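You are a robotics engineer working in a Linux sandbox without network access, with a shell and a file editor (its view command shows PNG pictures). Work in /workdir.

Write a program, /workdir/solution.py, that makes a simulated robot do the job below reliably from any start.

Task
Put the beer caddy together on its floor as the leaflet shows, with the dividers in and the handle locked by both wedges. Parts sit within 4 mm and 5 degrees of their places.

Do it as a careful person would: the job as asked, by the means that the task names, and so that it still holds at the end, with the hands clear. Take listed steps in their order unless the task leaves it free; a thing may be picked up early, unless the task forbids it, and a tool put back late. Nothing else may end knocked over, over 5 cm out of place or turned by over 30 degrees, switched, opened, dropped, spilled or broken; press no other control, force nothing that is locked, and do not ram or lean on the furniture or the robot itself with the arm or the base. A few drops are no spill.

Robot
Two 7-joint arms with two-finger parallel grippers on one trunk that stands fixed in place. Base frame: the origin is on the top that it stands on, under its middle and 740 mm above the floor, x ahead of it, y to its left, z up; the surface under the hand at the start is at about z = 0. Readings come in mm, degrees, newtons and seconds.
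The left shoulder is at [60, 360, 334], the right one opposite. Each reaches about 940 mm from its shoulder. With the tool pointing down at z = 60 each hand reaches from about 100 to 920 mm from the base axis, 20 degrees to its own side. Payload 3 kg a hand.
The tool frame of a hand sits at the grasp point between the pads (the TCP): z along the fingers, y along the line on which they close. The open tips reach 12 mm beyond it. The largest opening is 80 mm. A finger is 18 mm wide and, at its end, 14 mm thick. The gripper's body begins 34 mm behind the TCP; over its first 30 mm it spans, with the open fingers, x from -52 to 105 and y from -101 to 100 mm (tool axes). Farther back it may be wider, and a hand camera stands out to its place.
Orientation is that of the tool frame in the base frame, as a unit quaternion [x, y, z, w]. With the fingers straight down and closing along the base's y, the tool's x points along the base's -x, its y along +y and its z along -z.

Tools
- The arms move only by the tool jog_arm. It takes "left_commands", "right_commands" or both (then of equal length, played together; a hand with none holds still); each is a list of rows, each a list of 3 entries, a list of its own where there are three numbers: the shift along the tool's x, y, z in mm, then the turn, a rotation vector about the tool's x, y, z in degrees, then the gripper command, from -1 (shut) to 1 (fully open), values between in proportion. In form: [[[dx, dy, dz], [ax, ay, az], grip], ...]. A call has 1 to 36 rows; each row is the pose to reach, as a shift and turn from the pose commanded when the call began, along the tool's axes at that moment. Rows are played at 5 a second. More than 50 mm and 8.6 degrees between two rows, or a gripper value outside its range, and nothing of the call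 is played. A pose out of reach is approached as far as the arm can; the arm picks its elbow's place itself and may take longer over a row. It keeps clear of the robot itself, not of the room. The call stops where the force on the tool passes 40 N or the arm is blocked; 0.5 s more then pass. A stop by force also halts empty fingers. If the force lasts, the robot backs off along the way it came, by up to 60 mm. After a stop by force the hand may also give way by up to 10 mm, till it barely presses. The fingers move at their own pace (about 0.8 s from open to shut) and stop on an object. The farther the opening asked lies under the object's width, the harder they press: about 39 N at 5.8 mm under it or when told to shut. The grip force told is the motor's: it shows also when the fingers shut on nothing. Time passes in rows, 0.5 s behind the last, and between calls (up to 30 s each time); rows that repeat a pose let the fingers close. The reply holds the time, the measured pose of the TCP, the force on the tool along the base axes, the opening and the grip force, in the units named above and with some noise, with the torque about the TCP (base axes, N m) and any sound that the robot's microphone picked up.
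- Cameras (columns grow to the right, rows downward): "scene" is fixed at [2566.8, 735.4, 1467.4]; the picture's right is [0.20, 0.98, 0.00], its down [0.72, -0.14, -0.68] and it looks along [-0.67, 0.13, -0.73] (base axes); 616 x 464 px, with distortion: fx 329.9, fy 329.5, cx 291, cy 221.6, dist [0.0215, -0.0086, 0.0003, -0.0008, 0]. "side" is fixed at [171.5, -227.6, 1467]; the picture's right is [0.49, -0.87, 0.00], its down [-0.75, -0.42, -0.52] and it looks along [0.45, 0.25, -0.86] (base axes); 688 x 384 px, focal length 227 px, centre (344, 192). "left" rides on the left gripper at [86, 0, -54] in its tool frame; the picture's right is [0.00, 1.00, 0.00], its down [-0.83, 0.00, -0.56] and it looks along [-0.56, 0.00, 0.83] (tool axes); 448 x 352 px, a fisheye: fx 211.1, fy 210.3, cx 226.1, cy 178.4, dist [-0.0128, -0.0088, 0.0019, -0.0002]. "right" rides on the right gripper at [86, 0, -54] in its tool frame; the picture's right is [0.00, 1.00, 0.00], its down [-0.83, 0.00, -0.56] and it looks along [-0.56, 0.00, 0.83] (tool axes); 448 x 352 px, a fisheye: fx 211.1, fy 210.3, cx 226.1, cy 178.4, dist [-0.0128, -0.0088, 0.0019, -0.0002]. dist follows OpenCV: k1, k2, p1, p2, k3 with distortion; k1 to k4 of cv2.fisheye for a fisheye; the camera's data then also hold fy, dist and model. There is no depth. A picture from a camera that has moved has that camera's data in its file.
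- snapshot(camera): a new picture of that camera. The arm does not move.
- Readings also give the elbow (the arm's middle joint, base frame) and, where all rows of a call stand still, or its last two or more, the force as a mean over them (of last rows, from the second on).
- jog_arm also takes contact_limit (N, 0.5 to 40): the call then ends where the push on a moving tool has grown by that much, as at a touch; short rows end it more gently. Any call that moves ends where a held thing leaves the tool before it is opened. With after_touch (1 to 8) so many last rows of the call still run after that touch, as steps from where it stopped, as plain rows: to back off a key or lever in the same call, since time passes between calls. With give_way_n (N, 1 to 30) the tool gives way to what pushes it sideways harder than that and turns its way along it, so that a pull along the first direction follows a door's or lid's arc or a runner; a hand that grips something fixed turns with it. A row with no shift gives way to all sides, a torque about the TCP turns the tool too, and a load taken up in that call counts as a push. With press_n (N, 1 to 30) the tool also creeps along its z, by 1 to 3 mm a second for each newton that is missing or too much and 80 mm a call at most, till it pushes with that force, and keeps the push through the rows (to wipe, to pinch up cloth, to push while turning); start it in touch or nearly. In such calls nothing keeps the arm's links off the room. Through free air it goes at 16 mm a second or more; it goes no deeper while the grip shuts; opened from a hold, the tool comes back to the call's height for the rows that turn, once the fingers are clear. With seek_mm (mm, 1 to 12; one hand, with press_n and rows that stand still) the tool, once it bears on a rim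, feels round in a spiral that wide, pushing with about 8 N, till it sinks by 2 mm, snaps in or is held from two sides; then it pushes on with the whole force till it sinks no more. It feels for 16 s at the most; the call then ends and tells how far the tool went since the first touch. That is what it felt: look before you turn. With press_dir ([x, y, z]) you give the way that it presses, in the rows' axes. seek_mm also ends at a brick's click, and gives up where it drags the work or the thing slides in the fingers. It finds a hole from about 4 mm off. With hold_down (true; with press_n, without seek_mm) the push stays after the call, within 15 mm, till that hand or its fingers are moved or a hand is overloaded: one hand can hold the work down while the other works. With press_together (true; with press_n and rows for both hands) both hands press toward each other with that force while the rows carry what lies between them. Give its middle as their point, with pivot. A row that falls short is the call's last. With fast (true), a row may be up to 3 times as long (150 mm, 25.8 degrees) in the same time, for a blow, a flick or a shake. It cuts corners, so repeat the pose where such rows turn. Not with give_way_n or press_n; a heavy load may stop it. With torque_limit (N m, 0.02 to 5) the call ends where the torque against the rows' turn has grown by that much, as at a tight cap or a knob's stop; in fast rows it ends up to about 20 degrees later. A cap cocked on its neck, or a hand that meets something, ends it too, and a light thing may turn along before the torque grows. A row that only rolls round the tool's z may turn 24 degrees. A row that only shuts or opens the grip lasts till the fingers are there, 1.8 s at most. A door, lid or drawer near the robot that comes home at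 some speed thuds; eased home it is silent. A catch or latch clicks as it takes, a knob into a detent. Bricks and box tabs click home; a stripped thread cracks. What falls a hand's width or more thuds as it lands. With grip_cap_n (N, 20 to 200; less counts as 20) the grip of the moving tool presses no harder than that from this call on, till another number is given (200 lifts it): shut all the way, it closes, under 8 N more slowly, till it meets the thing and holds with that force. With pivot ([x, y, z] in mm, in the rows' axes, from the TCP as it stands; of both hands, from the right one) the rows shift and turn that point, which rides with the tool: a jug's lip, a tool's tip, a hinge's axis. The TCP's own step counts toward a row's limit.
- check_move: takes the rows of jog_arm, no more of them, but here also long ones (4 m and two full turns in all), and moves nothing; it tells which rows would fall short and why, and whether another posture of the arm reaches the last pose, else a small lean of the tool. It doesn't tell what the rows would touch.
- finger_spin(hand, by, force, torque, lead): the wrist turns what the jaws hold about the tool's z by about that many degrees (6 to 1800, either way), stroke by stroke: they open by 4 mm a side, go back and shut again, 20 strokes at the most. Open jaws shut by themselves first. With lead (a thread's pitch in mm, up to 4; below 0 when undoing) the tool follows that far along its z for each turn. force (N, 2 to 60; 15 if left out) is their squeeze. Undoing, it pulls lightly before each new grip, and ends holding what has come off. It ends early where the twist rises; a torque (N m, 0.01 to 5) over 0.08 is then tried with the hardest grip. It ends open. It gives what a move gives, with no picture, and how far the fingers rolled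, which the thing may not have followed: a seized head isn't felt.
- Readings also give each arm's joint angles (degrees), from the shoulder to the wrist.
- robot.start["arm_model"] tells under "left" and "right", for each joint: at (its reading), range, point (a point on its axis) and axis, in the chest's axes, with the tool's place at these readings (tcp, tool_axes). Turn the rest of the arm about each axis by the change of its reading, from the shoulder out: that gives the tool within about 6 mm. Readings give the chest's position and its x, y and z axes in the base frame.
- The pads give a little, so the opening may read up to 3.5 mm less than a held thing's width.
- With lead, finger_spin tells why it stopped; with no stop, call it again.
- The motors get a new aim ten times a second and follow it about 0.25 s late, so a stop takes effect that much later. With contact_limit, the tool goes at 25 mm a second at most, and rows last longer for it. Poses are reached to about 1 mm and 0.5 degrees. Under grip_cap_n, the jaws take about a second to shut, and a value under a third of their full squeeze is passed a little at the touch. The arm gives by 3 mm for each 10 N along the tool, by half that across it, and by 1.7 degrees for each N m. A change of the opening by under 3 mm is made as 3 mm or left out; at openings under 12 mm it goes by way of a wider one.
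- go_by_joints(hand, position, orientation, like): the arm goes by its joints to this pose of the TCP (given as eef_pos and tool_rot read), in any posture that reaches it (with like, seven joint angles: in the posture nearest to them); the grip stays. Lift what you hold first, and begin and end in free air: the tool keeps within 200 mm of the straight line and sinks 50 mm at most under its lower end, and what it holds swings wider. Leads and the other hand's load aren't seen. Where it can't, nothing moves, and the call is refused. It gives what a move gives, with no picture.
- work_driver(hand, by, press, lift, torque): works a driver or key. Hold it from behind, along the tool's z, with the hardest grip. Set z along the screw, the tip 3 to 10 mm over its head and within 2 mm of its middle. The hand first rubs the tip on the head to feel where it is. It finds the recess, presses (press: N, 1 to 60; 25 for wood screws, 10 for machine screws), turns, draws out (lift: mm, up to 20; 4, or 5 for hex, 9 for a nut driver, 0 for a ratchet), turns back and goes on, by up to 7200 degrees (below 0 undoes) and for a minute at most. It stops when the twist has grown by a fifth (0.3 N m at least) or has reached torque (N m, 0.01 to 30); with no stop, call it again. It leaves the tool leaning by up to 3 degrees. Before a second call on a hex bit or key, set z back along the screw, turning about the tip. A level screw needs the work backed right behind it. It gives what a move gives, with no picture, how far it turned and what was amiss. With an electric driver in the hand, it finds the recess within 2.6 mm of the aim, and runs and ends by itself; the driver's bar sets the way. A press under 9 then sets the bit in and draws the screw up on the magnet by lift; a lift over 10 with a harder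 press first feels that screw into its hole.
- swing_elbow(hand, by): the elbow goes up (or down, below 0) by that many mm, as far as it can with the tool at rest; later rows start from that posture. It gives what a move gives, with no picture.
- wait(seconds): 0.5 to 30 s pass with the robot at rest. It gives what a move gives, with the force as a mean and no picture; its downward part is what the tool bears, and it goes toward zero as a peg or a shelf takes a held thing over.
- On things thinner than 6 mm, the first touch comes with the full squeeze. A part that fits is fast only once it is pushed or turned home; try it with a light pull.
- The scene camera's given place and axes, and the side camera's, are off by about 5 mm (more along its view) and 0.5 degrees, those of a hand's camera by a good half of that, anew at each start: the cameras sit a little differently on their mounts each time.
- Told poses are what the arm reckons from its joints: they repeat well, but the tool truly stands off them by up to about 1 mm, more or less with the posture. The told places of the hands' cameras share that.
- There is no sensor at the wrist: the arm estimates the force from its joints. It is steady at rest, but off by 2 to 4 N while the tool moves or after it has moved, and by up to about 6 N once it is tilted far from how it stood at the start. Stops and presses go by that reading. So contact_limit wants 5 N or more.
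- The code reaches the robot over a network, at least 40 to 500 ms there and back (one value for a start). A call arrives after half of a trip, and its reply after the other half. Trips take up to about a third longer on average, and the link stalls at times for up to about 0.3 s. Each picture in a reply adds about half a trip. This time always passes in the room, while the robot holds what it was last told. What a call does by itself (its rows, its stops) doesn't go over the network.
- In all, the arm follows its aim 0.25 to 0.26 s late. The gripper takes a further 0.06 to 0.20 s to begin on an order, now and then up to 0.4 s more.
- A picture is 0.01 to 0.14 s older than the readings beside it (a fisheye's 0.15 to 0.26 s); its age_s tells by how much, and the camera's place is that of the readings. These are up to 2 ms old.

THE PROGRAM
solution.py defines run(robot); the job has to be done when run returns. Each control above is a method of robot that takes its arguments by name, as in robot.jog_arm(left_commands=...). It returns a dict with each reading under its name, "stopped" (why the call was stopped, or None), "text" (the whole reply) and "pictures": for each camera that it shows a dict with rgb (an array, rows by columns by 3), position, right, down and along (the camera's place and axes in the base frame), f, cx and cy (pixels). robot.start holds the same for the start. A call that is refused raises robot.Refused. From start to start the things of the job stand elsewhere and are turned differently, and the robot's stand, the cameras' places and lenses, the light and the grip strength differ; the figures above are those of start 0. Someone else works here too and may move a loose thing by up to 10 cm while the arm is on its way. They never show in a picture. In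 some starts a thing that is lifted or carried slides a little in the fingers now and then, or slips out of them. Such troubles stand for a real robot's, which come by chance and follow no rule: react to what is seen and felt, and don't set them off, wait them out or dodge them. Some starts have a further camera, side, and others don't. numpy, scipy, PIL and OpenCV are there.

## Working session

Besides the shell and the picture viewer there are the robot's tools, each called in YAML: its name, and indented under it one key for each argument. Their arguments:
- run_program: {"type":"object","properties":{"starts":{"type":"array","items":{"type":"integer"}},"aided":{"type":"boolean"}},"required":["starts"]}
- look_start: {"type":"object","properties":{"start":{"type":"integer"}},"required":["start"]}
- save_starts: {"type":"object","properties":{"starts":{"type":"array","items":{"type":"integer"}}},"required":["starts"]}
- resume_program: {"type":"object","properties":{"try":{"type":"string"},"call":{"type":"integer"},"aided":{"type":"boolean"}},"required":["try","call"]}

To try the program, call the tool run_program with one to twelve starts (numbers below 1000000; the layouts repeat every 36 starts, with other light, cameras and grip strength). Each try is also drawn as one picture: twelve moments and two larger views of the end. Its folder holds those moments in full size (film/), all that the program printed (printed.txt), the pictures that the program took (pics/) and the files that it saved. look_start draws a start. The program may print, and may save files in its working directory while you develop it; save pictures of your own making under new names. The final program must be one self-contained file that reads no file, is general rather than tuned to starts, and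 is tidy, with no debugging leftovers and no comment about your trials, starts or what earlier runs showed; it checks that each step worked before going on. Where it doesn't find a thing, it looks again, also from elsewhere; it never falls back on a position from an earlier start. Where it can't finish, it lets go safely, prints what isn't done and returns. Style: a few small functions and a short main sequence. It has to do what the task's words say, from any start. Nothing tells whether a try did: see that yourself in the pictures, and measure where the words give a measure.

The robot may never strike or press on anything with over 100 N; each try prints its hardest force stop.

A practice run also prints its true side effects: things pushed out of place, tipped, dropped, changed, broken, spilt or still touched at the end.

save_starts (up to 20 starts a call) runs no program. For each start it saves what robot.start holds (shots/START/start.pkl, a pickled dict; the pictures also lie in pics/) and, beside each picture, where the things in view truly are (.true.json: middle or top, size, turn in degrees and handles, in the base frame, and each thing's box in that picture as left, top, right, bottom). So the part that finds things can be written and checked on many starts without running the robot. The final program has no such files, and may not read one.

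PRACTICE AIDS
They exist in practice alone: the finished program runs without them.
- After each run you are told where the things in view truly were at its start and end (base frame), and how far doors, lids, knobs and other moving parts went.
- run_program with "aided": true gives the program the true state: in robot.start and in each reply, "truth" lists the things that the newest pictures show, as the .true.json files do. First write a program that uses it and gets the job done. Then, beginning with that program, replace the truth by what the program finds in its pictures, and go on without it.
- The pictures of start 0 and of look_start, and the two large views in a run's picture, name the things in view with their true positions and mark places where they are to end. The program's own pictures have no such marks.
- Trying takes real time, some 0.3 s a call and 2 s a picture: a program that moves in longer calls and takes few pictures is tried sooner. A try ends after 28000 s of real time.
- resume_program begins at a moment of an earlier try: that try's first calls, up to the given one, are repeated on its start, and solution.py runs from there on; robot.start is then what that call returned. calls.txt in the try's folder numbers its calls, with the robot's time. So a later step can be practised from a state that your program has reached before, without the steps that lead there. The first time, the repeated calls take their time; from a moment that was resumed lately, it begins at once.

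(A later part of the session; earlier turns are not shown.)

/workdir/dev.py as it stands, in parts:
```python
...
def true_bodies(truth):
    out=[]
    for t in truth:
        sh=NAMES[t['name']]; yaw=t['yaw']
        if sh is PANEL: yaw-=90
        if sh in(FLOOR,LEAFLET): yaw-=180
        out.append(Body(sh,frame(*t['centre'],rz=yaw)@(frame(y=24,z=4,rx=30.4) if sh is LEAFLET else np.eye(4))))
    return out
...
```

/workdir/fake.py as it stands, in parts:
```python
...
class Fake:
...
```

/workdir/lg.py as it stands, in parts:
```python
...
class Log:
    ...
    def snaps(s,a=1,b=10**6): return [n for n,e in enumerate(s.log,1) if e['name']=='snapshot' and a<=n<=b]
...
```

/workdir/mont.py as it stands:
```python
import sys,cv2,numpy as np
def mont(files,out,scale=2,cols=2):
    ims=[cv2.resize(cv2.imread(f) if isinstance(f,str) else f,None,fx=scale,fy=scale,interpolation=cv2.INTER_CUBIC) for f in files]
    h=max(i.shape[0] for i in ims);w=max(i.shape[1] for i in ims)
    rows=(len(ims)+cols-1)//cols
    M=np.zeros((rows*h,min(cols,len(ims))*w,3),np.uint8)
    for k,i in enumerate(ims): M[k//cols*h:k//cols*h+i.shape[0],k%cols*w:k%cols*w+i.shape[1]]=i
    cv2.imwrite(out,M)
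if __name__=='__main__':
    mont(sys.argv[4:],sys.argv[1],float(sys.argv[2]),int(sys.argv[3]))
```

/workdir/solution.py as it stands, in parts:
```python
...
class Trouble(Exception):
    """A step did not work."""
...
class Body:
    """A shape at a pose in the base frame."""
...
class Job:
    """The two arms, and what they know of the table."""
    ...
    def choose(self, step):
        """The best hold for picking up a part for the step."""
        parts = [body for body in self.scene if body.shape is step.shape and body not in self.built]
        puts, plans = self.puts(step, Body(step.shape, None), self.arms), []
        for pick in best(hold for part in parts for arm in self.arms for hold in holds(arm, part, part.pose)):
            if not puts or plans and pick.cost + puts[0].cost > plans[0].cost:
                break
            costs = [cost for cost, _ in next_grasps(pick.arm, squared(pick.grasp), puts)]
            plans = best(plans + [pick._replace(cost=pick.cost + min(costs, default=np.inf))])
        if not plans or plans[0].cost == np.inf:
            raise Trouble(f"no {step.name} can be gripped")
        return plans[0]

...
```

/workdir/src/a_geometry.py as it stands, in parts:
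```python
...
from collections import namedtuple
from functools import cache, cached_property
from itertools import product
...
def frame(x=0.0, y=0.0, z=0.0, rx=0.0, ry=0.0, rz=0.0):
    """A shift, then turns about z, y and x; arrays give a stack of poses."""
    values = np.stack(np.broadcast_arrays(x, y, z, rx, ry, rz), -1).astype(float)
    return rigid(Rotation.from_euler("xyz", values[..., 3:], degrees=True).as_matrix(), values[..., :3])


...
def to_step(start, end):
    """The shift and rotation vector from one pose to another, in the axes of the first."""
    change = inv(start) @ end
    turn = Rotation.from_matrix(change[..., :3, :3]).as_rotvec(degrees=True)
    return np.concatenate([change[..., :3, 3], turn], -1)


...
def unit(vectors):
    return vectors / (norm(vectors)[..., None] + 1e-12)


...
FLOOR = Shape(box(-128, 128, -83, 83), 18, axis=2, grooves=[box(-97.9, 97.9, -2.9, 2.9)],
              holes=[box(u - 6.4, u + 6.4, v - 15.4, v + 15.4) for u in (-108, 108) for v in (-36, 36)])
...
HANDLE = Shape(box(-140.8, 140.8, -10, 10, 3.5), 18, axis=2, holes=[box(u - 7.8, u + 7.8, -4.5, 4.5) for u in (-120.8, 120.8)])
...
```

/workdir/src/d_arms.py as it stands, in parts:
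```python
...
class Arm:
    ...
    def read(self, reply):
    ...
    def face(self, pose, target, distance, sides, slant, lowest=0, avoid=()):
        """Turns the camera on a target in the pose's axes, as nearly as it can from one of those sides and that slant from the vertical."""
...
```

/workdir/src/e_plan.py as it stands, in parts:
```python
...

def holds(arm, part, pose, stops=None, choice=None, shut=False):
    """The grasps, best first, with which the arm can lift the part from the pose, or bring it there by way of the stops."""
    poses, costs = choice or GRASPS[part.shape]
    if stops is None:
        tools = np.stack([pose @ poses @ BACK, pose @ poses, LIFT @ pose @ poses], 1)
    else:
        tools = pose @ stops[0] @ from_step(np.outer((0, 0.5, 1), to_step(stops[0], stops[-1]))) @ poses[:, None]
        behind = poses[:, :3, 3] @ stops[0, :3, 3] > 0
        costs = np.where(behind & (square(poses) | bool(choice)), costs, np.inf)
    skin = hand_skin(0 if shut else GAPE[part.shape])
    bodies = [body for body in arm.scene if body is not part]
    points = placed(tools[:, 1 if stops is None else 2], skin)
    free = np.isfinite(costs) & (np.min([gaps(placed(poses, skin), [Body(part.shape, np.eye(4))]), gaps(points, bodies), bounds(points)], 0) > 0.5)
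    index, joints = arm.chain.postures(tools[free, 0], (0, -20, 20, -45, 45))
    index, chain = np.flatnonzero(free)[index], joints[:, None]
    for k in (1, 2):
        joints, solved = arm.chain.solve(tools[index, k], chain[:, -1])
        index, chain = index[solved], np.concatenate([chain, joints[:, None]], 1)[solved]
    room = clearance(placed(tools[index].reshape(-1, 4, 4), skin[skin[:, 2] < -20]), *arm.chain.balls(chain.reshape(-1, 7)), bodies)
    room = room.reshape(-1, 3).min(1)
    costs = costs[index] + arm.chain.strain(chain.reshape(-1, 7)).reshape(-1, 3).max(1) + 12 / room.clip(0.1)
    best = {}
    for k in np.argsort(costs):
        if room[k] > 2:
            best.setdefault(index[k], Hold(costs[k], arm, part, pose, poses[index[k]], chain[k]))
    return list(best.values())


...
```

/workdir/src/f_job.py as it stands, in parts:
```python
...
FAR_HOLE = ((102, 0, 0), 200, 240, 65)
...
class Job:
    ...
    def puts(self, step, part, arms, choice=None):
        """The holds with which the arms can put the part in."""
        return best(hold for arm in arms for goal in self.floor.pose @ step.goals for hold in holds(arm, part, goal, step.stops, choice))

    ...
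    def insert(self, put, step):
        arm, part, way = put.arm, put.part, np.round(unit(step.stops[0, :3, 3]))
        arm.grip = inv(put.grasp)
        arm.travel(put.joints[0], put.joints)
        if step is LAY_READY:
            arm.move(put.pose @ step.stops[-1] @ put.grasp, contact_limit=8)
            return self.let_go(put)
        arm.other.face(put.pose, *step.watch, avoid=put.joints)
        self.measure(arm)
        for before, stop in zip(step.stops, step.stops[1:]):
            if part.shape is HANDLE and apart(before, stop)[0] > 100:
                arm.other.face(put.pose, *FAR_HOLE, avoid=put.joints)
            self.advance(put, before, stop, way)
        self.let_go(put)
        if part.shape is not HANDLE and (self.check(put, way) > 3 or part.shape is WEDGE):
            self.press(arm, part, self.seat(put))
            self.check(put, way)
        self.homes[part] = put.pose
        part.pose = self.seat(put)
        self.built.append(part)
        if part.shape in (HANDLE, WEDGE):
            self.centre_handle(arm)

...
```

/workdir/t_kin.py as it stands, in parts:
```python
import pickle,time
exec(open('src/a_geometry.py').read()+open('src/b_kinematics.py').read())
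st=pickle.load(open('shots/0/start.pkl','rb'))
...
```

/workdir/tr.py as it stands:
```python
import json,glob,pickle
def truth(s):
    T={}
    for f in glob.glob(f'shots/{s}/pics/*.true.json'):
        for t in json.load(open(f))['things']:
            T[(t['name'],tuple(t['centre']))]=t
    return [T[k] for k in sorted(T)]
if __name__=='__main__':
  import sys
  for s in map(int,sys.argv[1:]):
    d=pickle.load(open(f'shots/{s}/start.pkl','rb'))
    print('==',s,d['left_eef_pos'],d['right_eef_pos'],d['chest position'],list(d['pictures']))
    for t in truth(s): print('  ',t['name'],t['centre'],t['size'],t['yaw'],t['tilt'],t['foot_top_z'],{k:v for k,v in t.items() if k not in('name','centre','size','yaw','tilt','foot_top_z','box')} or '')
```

```bash
cd /workdir && cat src/x_dev.py build.py fake.py t_fake.py f2.sh p.sh lg.py t_v.py; ls runs | tail -30
```

```text
import pickle, time, traceback, os
np.set_printoptions(suppress=True, precision=1, linewidth=200, floatmode='fixed')
SHAPES = dict(FLOOR=FLOOR, LEAFLET=LEAFLET, PANEL=PANEL, SLAT=SLAT, LONG=LONG, SHORT=SHORT, HANDLE=HANDLE, WEDGE=WEDGE)
NAME = {v: k for k, v in SHAPES.items()}
def state(job):
    return dict(scene=[(NAME[b.shape], b.pose, b in job.built) for b in job.scene], homes={job.scene.index(b): p for b, p in job.homes.items()},
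        arms={a.side: dict(mount=a.mount.pose, aim=a.aim, tool=a.tool, width=a.width, joints=a.joints, opening=a.opening, grip=a.grip, load=job.scene.index(a.load) if a.load in job.scene else None) for a in job.arms})
def restore(job, st):
    for n, p, built in st['scene']:
        b = Body(SHAPES[n], np.array(p)); job.scene.append(b)
        if built: job.built.append(b)
        if n == 'FLOOR': job.floor = b
    job.homes.update({job.scene[k]: p for k, p in st['homes'].items()})
    for a in job.arms:
        d = st['arms'][a.side]; a.mount.pose = np.array(d['mount']); a.opening = d['opening']; a.aim = np.array(d['aim'])
        if d['load'] is not None: a.load = job.scene[d['load']]; a.grip = np.array(d['grip'])
class Spy:
    def __init__(s, robot): s.robot = robot; s.start = robot.start; s.Refused = robot.Refused; s.log = []; s.job = None
    def __getattr__(s, name):
        def call(**kw):
            e = dict(name=name, kw=kw, state=state(s.job), where=[f.name for f in traceback.extract_stack()[-6:-1]]); s.log.append(e)
            try: r = getattr(s.robot, name)(**kw)
            except s.Refused as x: print('REFUSED', name, x); e['refused'] = str(x); raise
            e['reply'] = r; s.clock = r.get('clock', getattr(s, '__dict__').get('clock'))
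            extra = [l for l in r['text'].split('\n') if l and not l.startswith(('left', 'right', 'chest', 'clock', 'hardest', 'stops so'))] if name != 'snapshot' else []
            if extra: print('  #%d' % len(s.log), ' '.join(extra)[:230])
            return r
        return call
def run(robot):
    spy = Spy(robot); job = spy.job = Job(spy); marks = {}
    try:
        if RESUME: restore(job, pickle.loads(RESUME))
        else:
            job.survey(); print('\nFOUND', [(NAME[b.shape], *b.place.round(1).tolist()) for b in job.scene])
            job.mount(LAY_READY)
        for k, step in list(enumerate(STEPS))[FIRST:LAST]:
            if k in SKIP.get(round(robot.start['left_eef_pos'][0]), ()): continue
            print(f'== step {k} {step.name} call {len(spy.log)} clock {spy.__dict__.get("clock")} cpu {time.process_time():.0f}'); marks[k] = (len(spy.log), state(job))
            job.mount(step)
        marks[LAST] = (len(spy.log), state(job))
    except Exception:
        print(traceback.format_exc()[-700:])
    pickle.dump(dict(log=spy.log, marks=marks), open('log.pkl', 'wb'))
    print('cpu', round(time.process_time()), 'cores', os.cpu_count(), '\n' + '-' * 1024)
SKIP = {}
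import sys,glob,pickle
first,last=int(sys.argv[1]),int(sys.argv[2]); res=None
if len(sys.argv)>3:
    m=pickle.load(open(f'runs/{sys.argv[3]}/log.pkl','rb'))['marks'][first]; res=pickle.dumps(m[1]); print('resume at own call',m[0])
s=''.join(open(f).read() for f in sorted(glob.glob('src/[a-w]_*.py')))+open('src/x_dev.py').read()+f'FIRST,LAST,RESUME={first},{last},{res!r}\n'
compile(s,'solution.py','exec'); open('solution.py','w').write(s)
# kinematic stand-in for the robot: checks planning offline
from dev import *
from tr import truth
class Fake:
    class Refused(Exception): pass
    def __init__(s,n):
        s.start=pickle.load(open(f'/workdir/shots/{n}/start.pkl','rb')); s.r=dict(s.start); s.ch={k:Chain(s.start,k) for k in('left','right')}; s.t=0; s.log=[]
        s.q={k:np.array(s.start[k+'_joint angles']) for k in s.ch}; s.held=9
    def put(s,k,q):
        s.q[k]=q; T=s.ch[k].forward(q[None])[0][0]; s.r.update({k+'_eef_pos':T[:3,3],k+'_tool_rot':Rotation.from_matrix(T[:3,:3]).as_quat(),k+'_joint angles':q,'stopped':None}); return dict(s.r)
    def go_by_joints(s,hand,position,orientation,like):
        s.t+=.9+abs(like-s.q[hand]).max()/42; s.log.append((hand[0],np.round(position).astype(int).tolist())); return s.put(hand,np.array(like))
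    def jog_arm(s,**kw):
        k='left' if 'left_commands' in kw else 'right'; q=s.q[k]; T=s.ch[k].forward(q[None])[0][0]
        for a,b,g in kw[k+'_commands']:
            n,ok=s.ch[k].solve((T@from_step(a+b))[None],q,1); s.t+=.2
            if not ok[0]: print('   !! unreachable row',k); break
            q=n[0]
        s.r[k+'_grip_width']=max(s.held,(g+1)*40); s.t+=.7
        return s.put(k,q)
    def snapshot(s,camera): return s.start
from fake import *
import dev,traceback,os
def desc(h):
    g=h.grasp; back=-g[:3,2]
    return f'{h.arm.side[0]} c{h.cost:.1f} u{g[0,3]:.0f} lean{np.degrees(np.arcsin(h.pose[:2,:3]@back)).round()} cam{(h.pose[:2,:3]@g[:3,0]).round()}'
dev.Arm.look=dev.Arm.settle=lambda s:None; dev.Job.check=lambda *a:0; dev.fit=lambda *a,**k:None; dev.support=lambda *a:1; dev.best_match=lambda sh,p,*a:Body(sh,p[len(p)//2]); dev.Job.look_again=lambda s:(_ for _ in ()).throw(Trouble('again')); dev.Job.measure=lambda *a,**k:None; dev.print=lambda *a,**k:print(*a) if a[0]=='TROUBLE' else None
_p,_i=Job.pick,Job.insert
def pick(s,h): print('   pick',h.part.place[:2],desc(h),end=' | '); return _p(s,h)
def ins(s,h,st): print('put',desc(h),end=' | '); return _i(s,h,st)
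Job.pick,Job.insert=pick,ins
_f=Arm.face
def face(s,pose,target,*a,**k):
    _f(s,pose,target,*a,**k); d=(s.tool@CAMERA_IN_TOOL)[:3,3]-pose[:3]@(*target,1); print(f'eye {norm(d):.0f} az{np.degrees(np.arctan2(d[1],d[0])):.0f} sl{np.degrees(np.arccos(unit(d)[2])):.0f}',end=' | ')
Arm.face=face
_r=Arm.route
def route(s,g,m=25):
    r=_r(s,g,m)
    if not len(r) and m==25: Q=np.array([s.joints,g]); print('\n   noroute',s.side,s.room(Q),Q.round().tolist(),s.chain.forward(Q)[0][:,:3,3].round().tolist())
    return r
Arm.route=route
_t=Arm.travel
def trav(s,g,*a):
    try: _t(s,g,*a)
    except Trouble:
        Q=np.array([s.joints,g]); print('\n   room',s.room(Q),len(s.stations(Q)),Q.round(),s.chain.forward(Q)[0][:,:3,3].round(),'other',s.other.tool[:3,3].round()); raise
Arm.travel=trav
for n in map(int,sys.argv[1:]):
    R=Fake(n); J=Job(R); J.scene+=true_bodies(truth(n)); J.floor=[b for b in J.scene if b.shape is FLOOR][0]; J.built.append(J.floor)
    if not any(b.shape is LEAFLET for b in J.scene): J.scene.append(Body(LEAFLET,frame(598,J.floor.place[1]-247,138,rx=30.2)))
    print('=====',n)
    for a in J.arms: a.move(frame(z=max(450-a.aim[2,3],0))@a.aim,stride=40)
    J.right.park(); J.left.park()
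    for k,st in [(-1,LAY_READY)]+list(enumerate(STEPS)):
        if 'NOSLAT' in os.environ and st.shape is SLAT:
            p=next(b for b in J.scene if b.shape is SLAT and b not in J.built); p.pose=J.floor.pose@st.goals[0]; J.built.append(p); continue
        t0=time.time(); print(k,st.name,end='')
        try: J.mount(st)
        except Trouble as e:
            print('\n   TROUBLE',e,[f.name for f in traceback.extract_tb(e.__traceback__)][2:])
            p=next((a.load for a in J.arms if a.load),None) or next((b for b in J.scene if b.shape is st.shape and b not in J.built and len(J.built)<k+2),None)
            for a in J.arms: a.load=None; a.ahead=[]
            if p and k>=0: J.homes[p]=p.pose=J.floor.pose@st.goals[0]; J.built.append(p)
            for a in J.arms: a.read(R.put(a.side,a.chain.postures(frame(380,a.chain.shoulder[1],470,rx=180,rz=180)[None])[1][0])); a.aim=a.tool; a.fingers(80)
        print(f'{time.time()-t0:.0f}s robot {R.t:.0f}',flush=True)
#!/bin/bash
(timeout 560 python t_fake.py $1 > tmp/fa.txt 2>&1 &  timeout 560 python t_fake.py $2 > tmp/fb.txt 2>&1; wait); cat tmp/fa.txt tmp/fb.txt | sed 's/\.\([] ]\)/\1/g; s/  */ /g' | cut -c1-200
#!/bin/bash
# p.sh RUN FROMSTEP [lines]
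sed -n "/== step $2 /,\$p" runs/$1/printed.txt | grep -v "^again" | sed 's/the force on the tool changed by as much as was asked.*/touch/; s/; the commanded pose.*//' | cut -c1-190 | head -${3:-30}
from dev import *
SHAPES = dict(FLOOR=FLOOR, LEAFLET=LEAFLET, PANEL=PANEL, SLAT=SLAT, LONG=LONG, SHORT=SHORT, HANDLE=HANDLE, WEDGE=WEDGE)
class Log:
    def __init__(s,run):
        s.dir=glob.glob(f'/workdir/runs/{run}')[0]; d=pickle.load(open(s.dir+'/log.pkl','rb')); s.log=d['log']; s.marks=d['marks']
    def scene(s,n):
        st=s.log[n-1]['state']; B=[Body(SHAPES[a],p) for a,p,_ in st['scene']]
        return B,[b for b,x in zip(B,st['scene']) if x[2]],{k:B[a['load']] for k,a in st['arms'].items() if a['load'] is not None}
    def view(s,n,M=None):
        e=s.log[n-1]; k=e['kw']['camera']; A=e['state']['arms']
        m=M[k] if M else Mount()
        if not M: m.pose=A[k]['mount']
        v=View(e['reply']['pictures'][k],m,[b for a in A.values() for b in hand_bodies(a['tool'],a['width'])]); v.side=k; v.n=n; v.tool=A[k]['tool']; return v
    def snaps(s,a=1,b=10**6): return [n for n,e in enumerate(s.log,1) if e['name']=='snapshot' and a<=n<=b]
    def show(s,a,b):
        for n in range(a,min(b,len(s.log))+1):
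            e=s.log[n-1]; r=e.get('reply',{}); kw=e['kw']
            if e['name']=='snapshot': print(n,'snap',kw['camera']); continue
            k=kw.get('hand') or ('left' if 'left_commands' in kw else 'right')
            if not r: print(n,e['name'],'REFUSED',np.round(kw.get('like',0))); continue
            print(n,'/'.join(e['where'][-3:]),k[0],r['clock'],np.round(r[k+'_eef_pos'],1),'q',np.round(r[k+'_joint angles']).astype(int),'F',np.array(r[k+'_contact_force']),'w',r[k+'_grip_width'],r[k+'_finger_force'],(r['stopped'] or '')[:40])
if __name__=='__main__':
    Log(sys.argv[1]).show(int(sys.argv[2]),int(sys.argv[3]))
def high(run):
    from tr import truth
    L=Log(run); M={'left':Mount(),'right':Mount()}; V=[L.view(n,M) for n in L.snaps()[:8]]
    return V,M,true_bodies(truth(int(run.split('start')[1])%36))
from lg import *
ims=[]
for spec in sys.argv[2:]:
    run,ns=spec.split(':'); L=Log(run)
    for n in map(int,ns.split(',')):
        for m in L.snaps(1,n)[-2:]:
            v=L.view(m); B,built,loads=L.scene(m); print(run,m,v.side)
            ims.append(overlay(v,list(loads.values())+built,B,k=2)[:640])
mont(ims,'tmp/m.png',float(sys.argv[1]),2)
007_start2
007_start3
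008_start0
008_start1
008_start13
008_start18
008_start20
008_start26
009_start2
010_start18
010_start21
010_start28
010_start6
011_start18
011_start28
011_start6
012_start0
012_start2
013_start0
013_start2
013_start3
013_start4
014_start0
014_start1
014_start2
014_start3
015_start2
015_start3
015_start4
015_start5
```

View /workdir/start0/pics/000_scene.png

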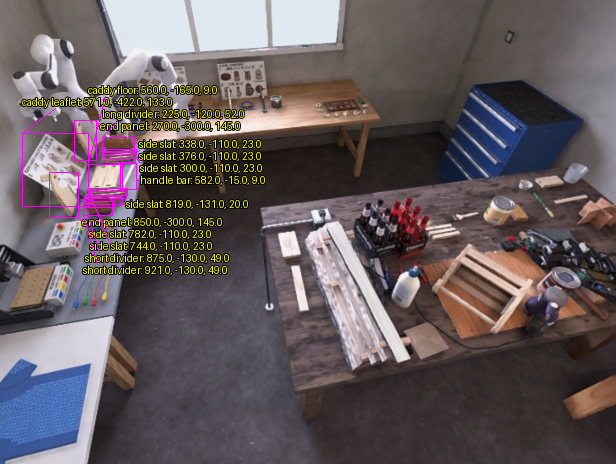

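```bash
cd /workdir && ls runs/015_start5 runs/015_start5/film; ls pics tmp | head -60; cat dev.py
```

```text
runs/015_start5:
calls.txt
film
film.png
log.pkl
pics
printed.txt
solution.py

runs/015_start5/film:
00_0s.png
01_27s.png
02_50s.png
03_76s.png
04_125s.png
05_160s.png
06_188s.png
07_239s.png
08_298s.png
09_370s.png
10_435s.png
11_516s.png
pics:

tmp:
a.png
a.txt
b.png
b.txt
c.png
f2.txt
f26.txt
fa.txt
fb.txt
fbg.txt
m.png
m1.png
m2.png
import glob,pickle,time,sys
for f in sorted(glob.glob('/workdir/src/[a-w]_*.py')): exec(compile(open(f).read(),f,'exec'))
from mont import mont
np.set_printoptions(suppress=True,precision=2,linewidth=190)
NAMES={'end panel':PANEL,'side slat':SLAT,'short divider':SHORT,'walnut wedge':WEDGE,'long divider':LONG,'handle bar':HANDLE,'caddy floor':FLOOR,'caddy leaflet':LEAFLET}
SN={v:k.split()[-1] if 'divider' not in k else k.split()[0] for k,v in NAMES.items()}
def true_bodies(truth):
    out=[]
    for t in truth:
        sh=NAMES[t['name']]; yaw=t['yaw']
        if sh is PANEL: yaw-=90
        if sh in(FLOOR,LEAFLET): yaw-=180
        out.append(Body(sh,frame(*t['centre'],rz=yaw)@(frame(y=24,z=4,rx=30.4) if sh is LEAFLET else np.eye(4))))
    return out
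def survey(s):
    d=pickle.load(open(f'/workdir/runs/008_start{s}/survey.pkl','rb'))
    M={'left':Mount(),'right':Mount()}
    V=[View(v['pic'],M[v['side']],hand_bodies(v['tool'],80)) for v in d['views']]
    for v,w in zip(V,d['views']): v.side=w['side']; v.tool=w['tool']
    return V,M,true_bodies(d['truth'])
def overlay(view,bodies,scene,k=3,crop=None,meas=True,gain=1):
    im=cv2.resize((np.sqrt(view.image[...,::-1])*255*gain).clip(0,255).astype(np.uint8),None,fx=k,fy=k,interpolation=cv2.INTER_CUBIC)
    P=lambda p:tuple(np.round(((p+.5)*k-.5)*16).astype(int))
    for b in bodies:
        i=view.edges(b,scene)
        if not len(i): continue
        pts,_,off,sh=view.measure(b,i,1)
        px,ac=view.crossings(pts,turned(b.pose,b.shape.along[i]))
        for p,a,o,s in zip(px,ac,off,sh):
            t=a[::-1]*(1,-1)*1.3
            cv2.line(im,P(p-t),P(p+t),(0,255,0) if abs(o)<.5 and s>.03 else (255,128,0) if s<=.03 else (0,0,255),1,cv2.LINE_AA,4)
    if crop: im=im[crop[1]*k:crop[3]*k,crop[0]*k:crop[2]*k]
    return im
```

View /workdir/runs/015_start5/film.png

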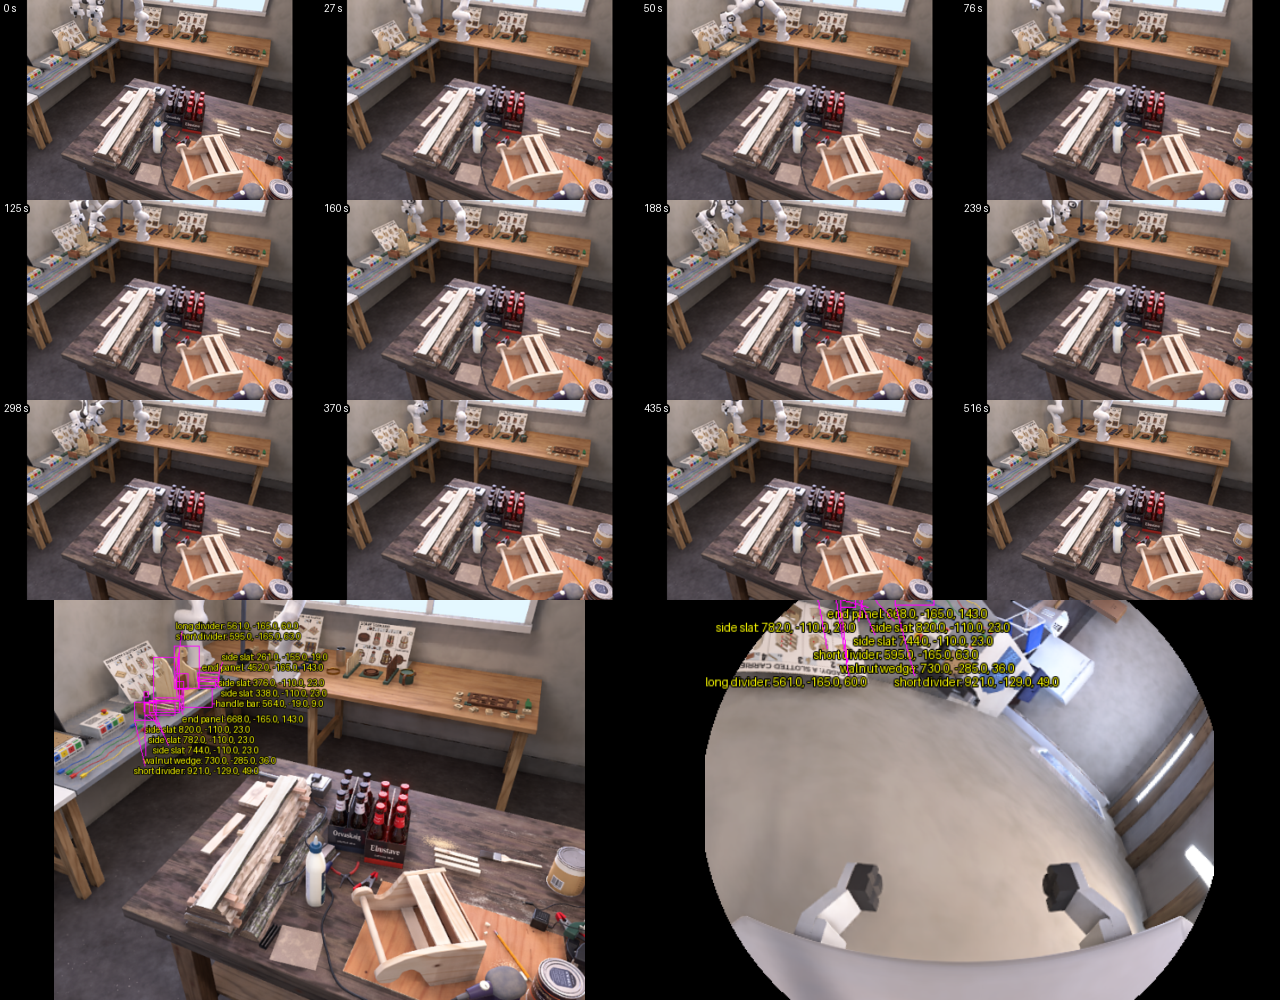

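```bash
cd /workdir && cat t_leaf.py | head -20; cat > t_s.py <<'EOF'
from lg import *
L=Log(sys.argv[1]); S=L.snaps()
ims=[cv2.resize(L.log[S[int(k)]-1]['reply']['pictures'][L.log[S[int(k)]-1]['kw']['camera']]['rgb'][...,::-1],None,fx=1.5,fy=1.5,interpolation=cv2.INTER_CUBIC) for k in sys.argv[2:]]
mont(ims,'tmp/m.png',1,2)
EOF
python t_s.py 015_start5 2 3 8 9
```

```text
from dev import *
ims=[]
for s,k in((13,0),(0,1),(26,10),(20,13)):
    V,M,B=survey(s); fl=[b for b in B if b.shape is FLOOR][0]; lf=[b for b in B if b.shape is LEAFLET][0]
    fit(V,[fl],B,{m:[4,4,6,.6,.6,.6] for m in M.values()},(5,4,3,2,1.5))
    T=lf.pose@frame(y=28,z=0,rx=30.4)
    u,w=np.meshgrid(np.arange(240,-240,-1/1.5),np.arange(180,-180,-1/1.5))
    px=V[k].project(placed(T,np.stack([u,0*u,w],-1))).astype(np.float32)
    im=(np.sqrt(cv2.remap(V[k].image,px,None,cv2.INTER_LINEAR))*255).astype(np.uint8)[...,::-1].copy()
    cv2.rectangle(im,(45,int(30*1.5)),(int(450*1.5),int(330*1.5)),(0,255,0),1); ims.append(im)
mont(ims,'tmp/m.png',.8,2)
from tr import truth
for s in range(36):
    d=pickle.load(open(f'shots/{s}/start.pkl','rb')); print(s,np.round(d['left_eef_pos']),np.round(d['right_eef_pos']),end=' | ' if s%3<2 else '\n')
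```

View /workdir/tmp/m.png

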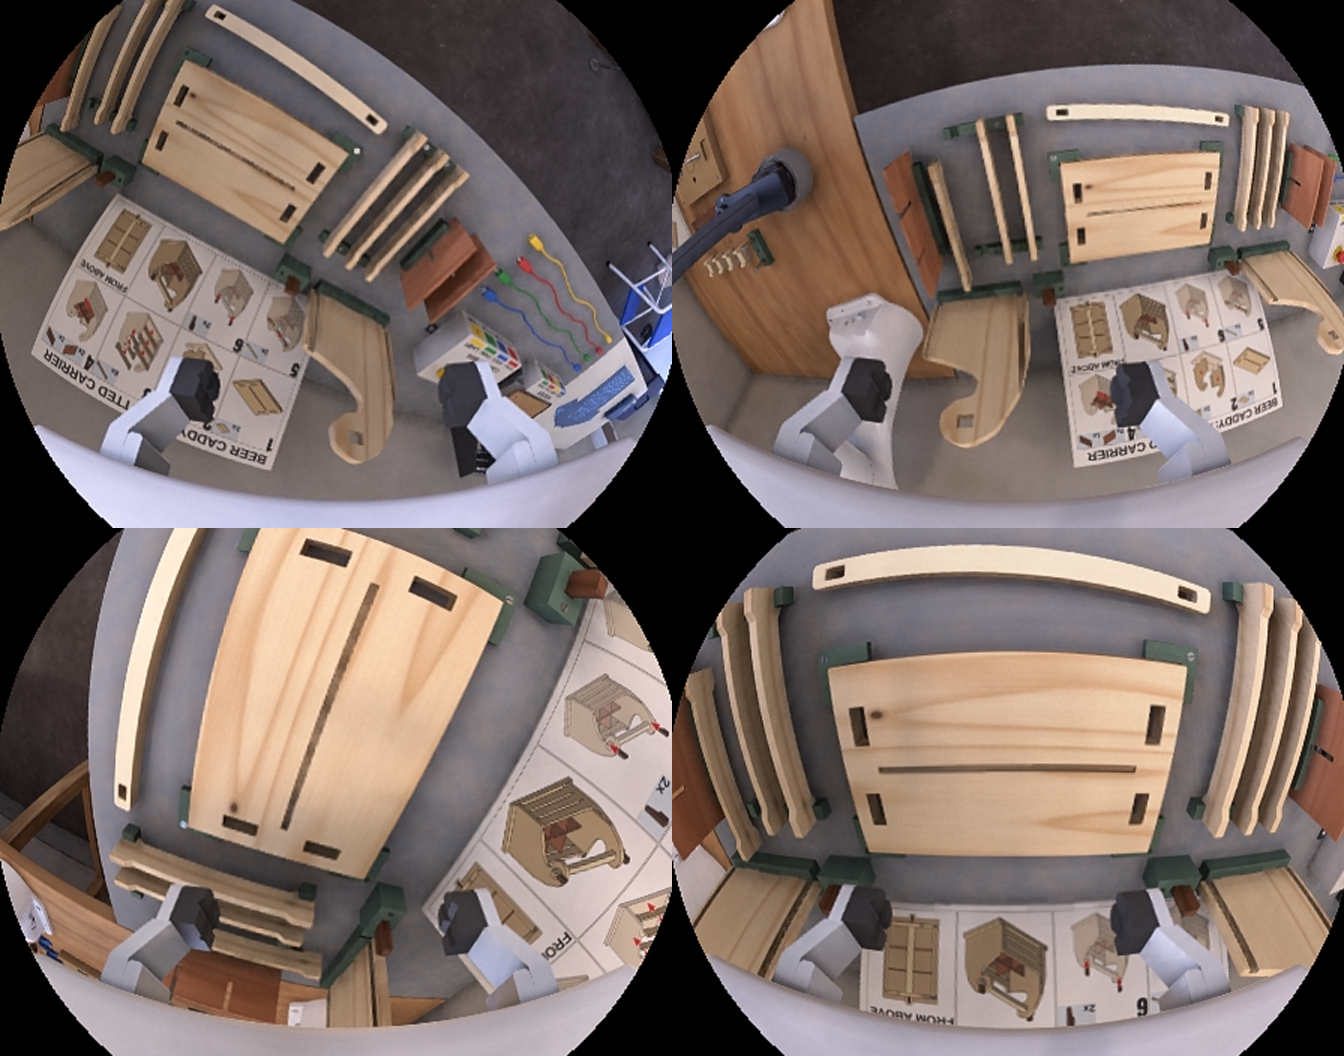

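```bash
cd /workdir && python - <<'EOF'
import re
def sub(f,a,b):
    s=open(f).read(); assert s.count(a)==1,(f,a,s.count(a)); open(f,'w').write(s.replace(a,b))
sub('src/e_plan.py',"        behind = poses[:, :3, 3] @ stops[0, :3, 3] > 0\n","        behind = poses[:, :3, 3] @ way_back(stops) > (part.shape.skin @ way_back(stops)).max() - 45\n")
sub('src/e_plan.py',"def holds(arm,","def way_back(stops):\n    \"\"\"The axis of the goal that points to where the part comes from.\"\"\"\n    return np.round(unit(stops[0, :3, 3]))\n\n\ndef holds(arm,")
sub('src/f_job.py',"np.round(unit(step.stops[0, :3, 3]))","way_back(step.stops)")
sub('src/f_job.py',"                arm.other.face(put.pose, *FAR_HOLE, avoid=put.joints)\n","                with suppress(Trouble):\n                    arm.other.face(put.pose, *FAR_HOLE, avoid=put.joints)\n")
sub('src/a_geometry.py',"from functools","from contextlib import suppress\nfrom functools")
EOF
cat > ed.py <<'EOF'
def sub(f,a,b):
    f='/workdir/src/'+{'a':'a_geometry','b':'b_kinematics','c':'c_vision','d':'d_arms','e':'e_plan','f':'f_job','x':'x_dev'}.get(f,f)+'.py'
    s=open(f).read(); assert s.count(a)==1,(f,a,s.count(a)); open(f,'w').write(s.replace(a,b))
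EOF
NOSLAT=1 ./f2.sh 8 0
```

```text
===== 8
-1 handle pick [566 -51] l c4.4 u20 lean[0 0] cam[ 1 -0] | put l c0.4 u-20 lean[ 0 -0] cam[ 1 -0] | 5s robot 24
0 end panel pick [ 850 -300] r c0.7 u8 lean[-10 -0] cam[-1 0] | put r c0.3 u8 lean[ -0 -10] cam[-0 -1] | eye 288 az115 sl50 | 2s robot 53
1 end panel pick [ 270 -300] l c0.5 u8 lean[-0 -0] cam[-1 0] | put l c0.2 u8 lean[-0 0] cam[-0 1] | 
 noroute right [45 25.54] [[0.0, -40.0, 0.0, 105.0, 0.0, 60.0, -80.0], [130.0, 23.0, -78.0, 144.0, -10.0, 41.0, 114.0]] [[453.0, -360.0, 819.0], [393.0, -70.0, 158.0]]
eye 360 az-35 sl65 | 6s robot 83
8 long divider pick [ 225 -120] l c5.7 u18 lean[-0 -8] cam[-0 1] | put l c2.0 u18 lean[8 0] cam[-1 -0] | eye 336 az-90 sl45 | 9s robot 117
9 short divider pick [ 875 -130] r c5.0 u55 lean[ -5 -28] cam[ 0 -1] | put r c0.8 u-55 lean[ -0 -28] cam[-0 -1] | eye 280 az90 sl50 | 5s robot 154
10 short divider pick [ 921 -130] r c13.4 u55 lean[-23 -34] cam[-0 1] | put r c0.7 u-55 lean[-0 34] cam[ 0 -1] | eye 420 az70 sl65 | 4s robot 192
11 handle pick [515 17] l c7.1 u-129 lean[-0 0] cam[1 0] | put l c1.1 u-129 lean[0 0] cam[1 0] | eye 240 az-40 sl65 | eye 200 az-100 sl65 | 4s robot 230
12 wedge pick [ 390 -285] l c1.0 u0 lean[-0 -8] cam[0 1] | put l c0.3 u0 lean[-0 -8] cam[0 1] | eye 285 az-120 sl65 | 3s robot 268
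13 wedge pick [ 730 -285] r c1.5 u0 lean[ 0 -0] cam[-0 -1] | put r c0.3 u0 lean[ 0 -0] cam[ 0 -1] | eye 190 az80 sl80 | 1s robot 306
===== 0
-1 handle pick [582 -15] l c6.4 u107 lean[15 -2] cam[-1 0] | put l c0.5 u107 lean[-15 0] cam[1 0] | 4s robot 24
0 end panel pick [ 850 -300] r c0.7 u8 lean[-10 -0] cam[-1 0] | put r c0.3 u8 lean[ -0 -10] cam[-0 -1] | eye 288 az115 sl50 | 1s robot 53
1 end panel pick [ 270 -300] l c0.5 u8 lean[-0 -0] cam[-1 0] | put l c0.2 u8 lean[-0 0] cam[-0 1] | 
 noroute right [45.1 25.53] [[0.0, -40.0, 0.0, 105.0, 0.0, 60.0, -80.0], [130.0, 23.0, -78.0, 144.0, -10.0, 41.0, 114.0]] [[453.0, -360.0, 820.0], [393.0, -70.0, 158.0]]
eye 360 az-35 sl65 | 6s robot 83
8 long divider pick [ 225 -120] l c5.7 u18 lean[-0 -8] cam[-0 1] | put l c2.0 u18 lean[8 0] cam[-1 -0] | eye 336 az-90 sl45 | 9s robot 117
9 short divider pick [ 875 -130] r c5.0 u55 lean[ -5 -28] cam[-0 1] | put r c0.8 u-55 lean[ -0 -28] cam[0 1] | eye 280 az90 sl50 | 5s robot 156
10 short divider pick [ 921 -130] r c13.3 u55 lean[-23 -34] cam[-0 1] | put r c0.7 u-55 lean[-0 34] cam[ 0 -1] | eye 420 az70 sl65 | 4s robot 193
11 handle pick [515 17] l c7.1 u-129 lean[-0 0] cam[ 1 -0] | put l c1.1 u-129 lean[0 0] cam[1 0] | eye 240 az-40 sl65 | eye 200 az-100 sl65 | 4s robot 230
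12 wedge pick [ 390 -285] l c1.0 u0 lean[-0 -8] cam[0 1] | put l c0.3 u0 lean[-0 -8] cam[0 1] | eye 285 az-120 sl65 | 2s robot 269
13 wedge pick [ 730 -285] r c1.6 u0 lean[ -0 -16] cam[0 1] | put r c0.4 u-0 lean[ -0 -16] cam[-0 1] | eye 228 az80 sl80 | 1s robot 313
```

```bash
cd /workdir && cat > t_x.py <<'EOF'
from fake import *
R=Fake(0); J=Job(R); J.scene+=true_bodies(truth(0)); J.floor=[b for b in J.scene if b.shape is FLOOR][0]
h=[b for b in J.scene if b.shape is HANDLE][0]
for x in holds(J.left,h,h.pose)[:8]: print(round(x.cost,2),to_step(frame(rx=180),x.grasp),x.joints[1].round())
for x in J.puts(LAY_READY,h,J.arms)[:16]: print(x.arm.side,round(x.cost,2),to_step(frame(rx=180),x.grasp),x.joints[1].round())
EOF
python t_x.py
```

```text
2.09 [20.  0. -6.  0.  0.  0.] [ 36.  42.   1. 108.  -1.  30.  28.]
2.09 [  20.    0.   -6.   -0.    0. -180.] [  36.   42.    1.  108.   -1.   30. -152.]
2.09 [-20.   0.  -6.   0.   0.   0.] [34. 47.  1. 99. -2. 35. 27.]
2.09 [ -20.    0.   -6.   -0.    0. -180.] [  34.   47.    1.   99.   -2.   35. -153.]
2.31 [-20.   0.  -6.   0.  15.   0.] [31. 53.  3. 84.  5. 57. 21.]
2.31 [20.  0. -6.  0. 15.  0.] [32. 47.  3. 95.  5. 51. 22.]
2.31 [  20.      0.     -6.    -23.49    0.   -178.46] [  32.   47.    3.   95.    5.   51. -158.]
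2.32 [-20.   0.  -6.   0. -15.  -0.] [ 43.  45.  -8. 109.  -6.  14.  35.]
right 2.08 [-20.   0.  -6.   0.   0.   0.] [  41.   33.   -0.  120.    0.   27. -139.]
right 2.08 [  20.    0.   -6.   -0.    0. -180.] [  41.   33.   -0.  120.    0.   27. -139.]
right 2.08 [  20.    0.   -6.   -0.    0. -180.] [ 38.  37.   0. 113.  -0.  30.  39.]
right 2.08 [-20.   0.  -6.   0.   0.   0.] [ 38.  37.   0. 113.  -0.  30.  39.]
left 2.08 [-20.   0.  -6.   0.   0.   0.] [  38.   31.    0.  125.   -0.   24. -142.]
left 2.08 [  20.    0.   -6.   -0.    0. -180.] [  38.   31.    0.  125.   -0.   24. -142.]
right 2.08 [20.  0. -6.  0.  0.  0.] [  38.   37.    0.  113.   -0.   30. -141.]
right 2.08 [ -20.    0.   -6.   -0.    0. -180.] [  38.   37.    0.  113.   -0.   30. -141.]
left 2.08 [  20.    0.   -6.   -0.    0. -180.] [ 35.  34.   0. 118.  -0.  28.  36.]
left 2.08 [-20.   0.  -6.   0.   0.   0.] [ 35.  34.   0. 118.  -0.  28.  36.]
left 2.08 [20.  0. -6.  0.  0.  0.] [  35.   34.    0.  118.   -0.   28. -144.]
left 2.08 [ -20.    0.   -6.   -0.    0. -180.] [  35.   34.    0.  118.   -0.   28. -144.]
right 2.11 [ -20.    0.   -6.   -0.    0. -180.] [ 41.  33.  -0. 120.   0.  27.  41.]
right 2.11 [20.  0. -6.  0.  0.  0.] [ 41.  33.  -0. 120.   0.  27.  41.]
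left 2.11 [ -20.    0.   -6.   -0.    0. -180.] [ 38.  31.   0. 125.  -0.  24.  38.]
left 2.11 [20.  0. -6.  0.  0.  0.] [ 38.  31.   0. 125.  -0.  24.  38.]
```

```bash
cd /workdir && python - <<'EOF'
from ed import sub
sub('f',"        puts, plans = self.puts(step, Body(step.shape, None), self.arms), []\n","        if not parts:\n            raise Trouble(f\"no {step.name} is in sight\")\n        puts, plans = self.puts(step, parts[0], self.arms), []\n")
EOF
python build.py 0 14 && echo "SKIP={627:range(2,11),535:range(2,11),484:range(2,8),625:range(2,8)}" >> solution.py
```

```text
(no output)
```

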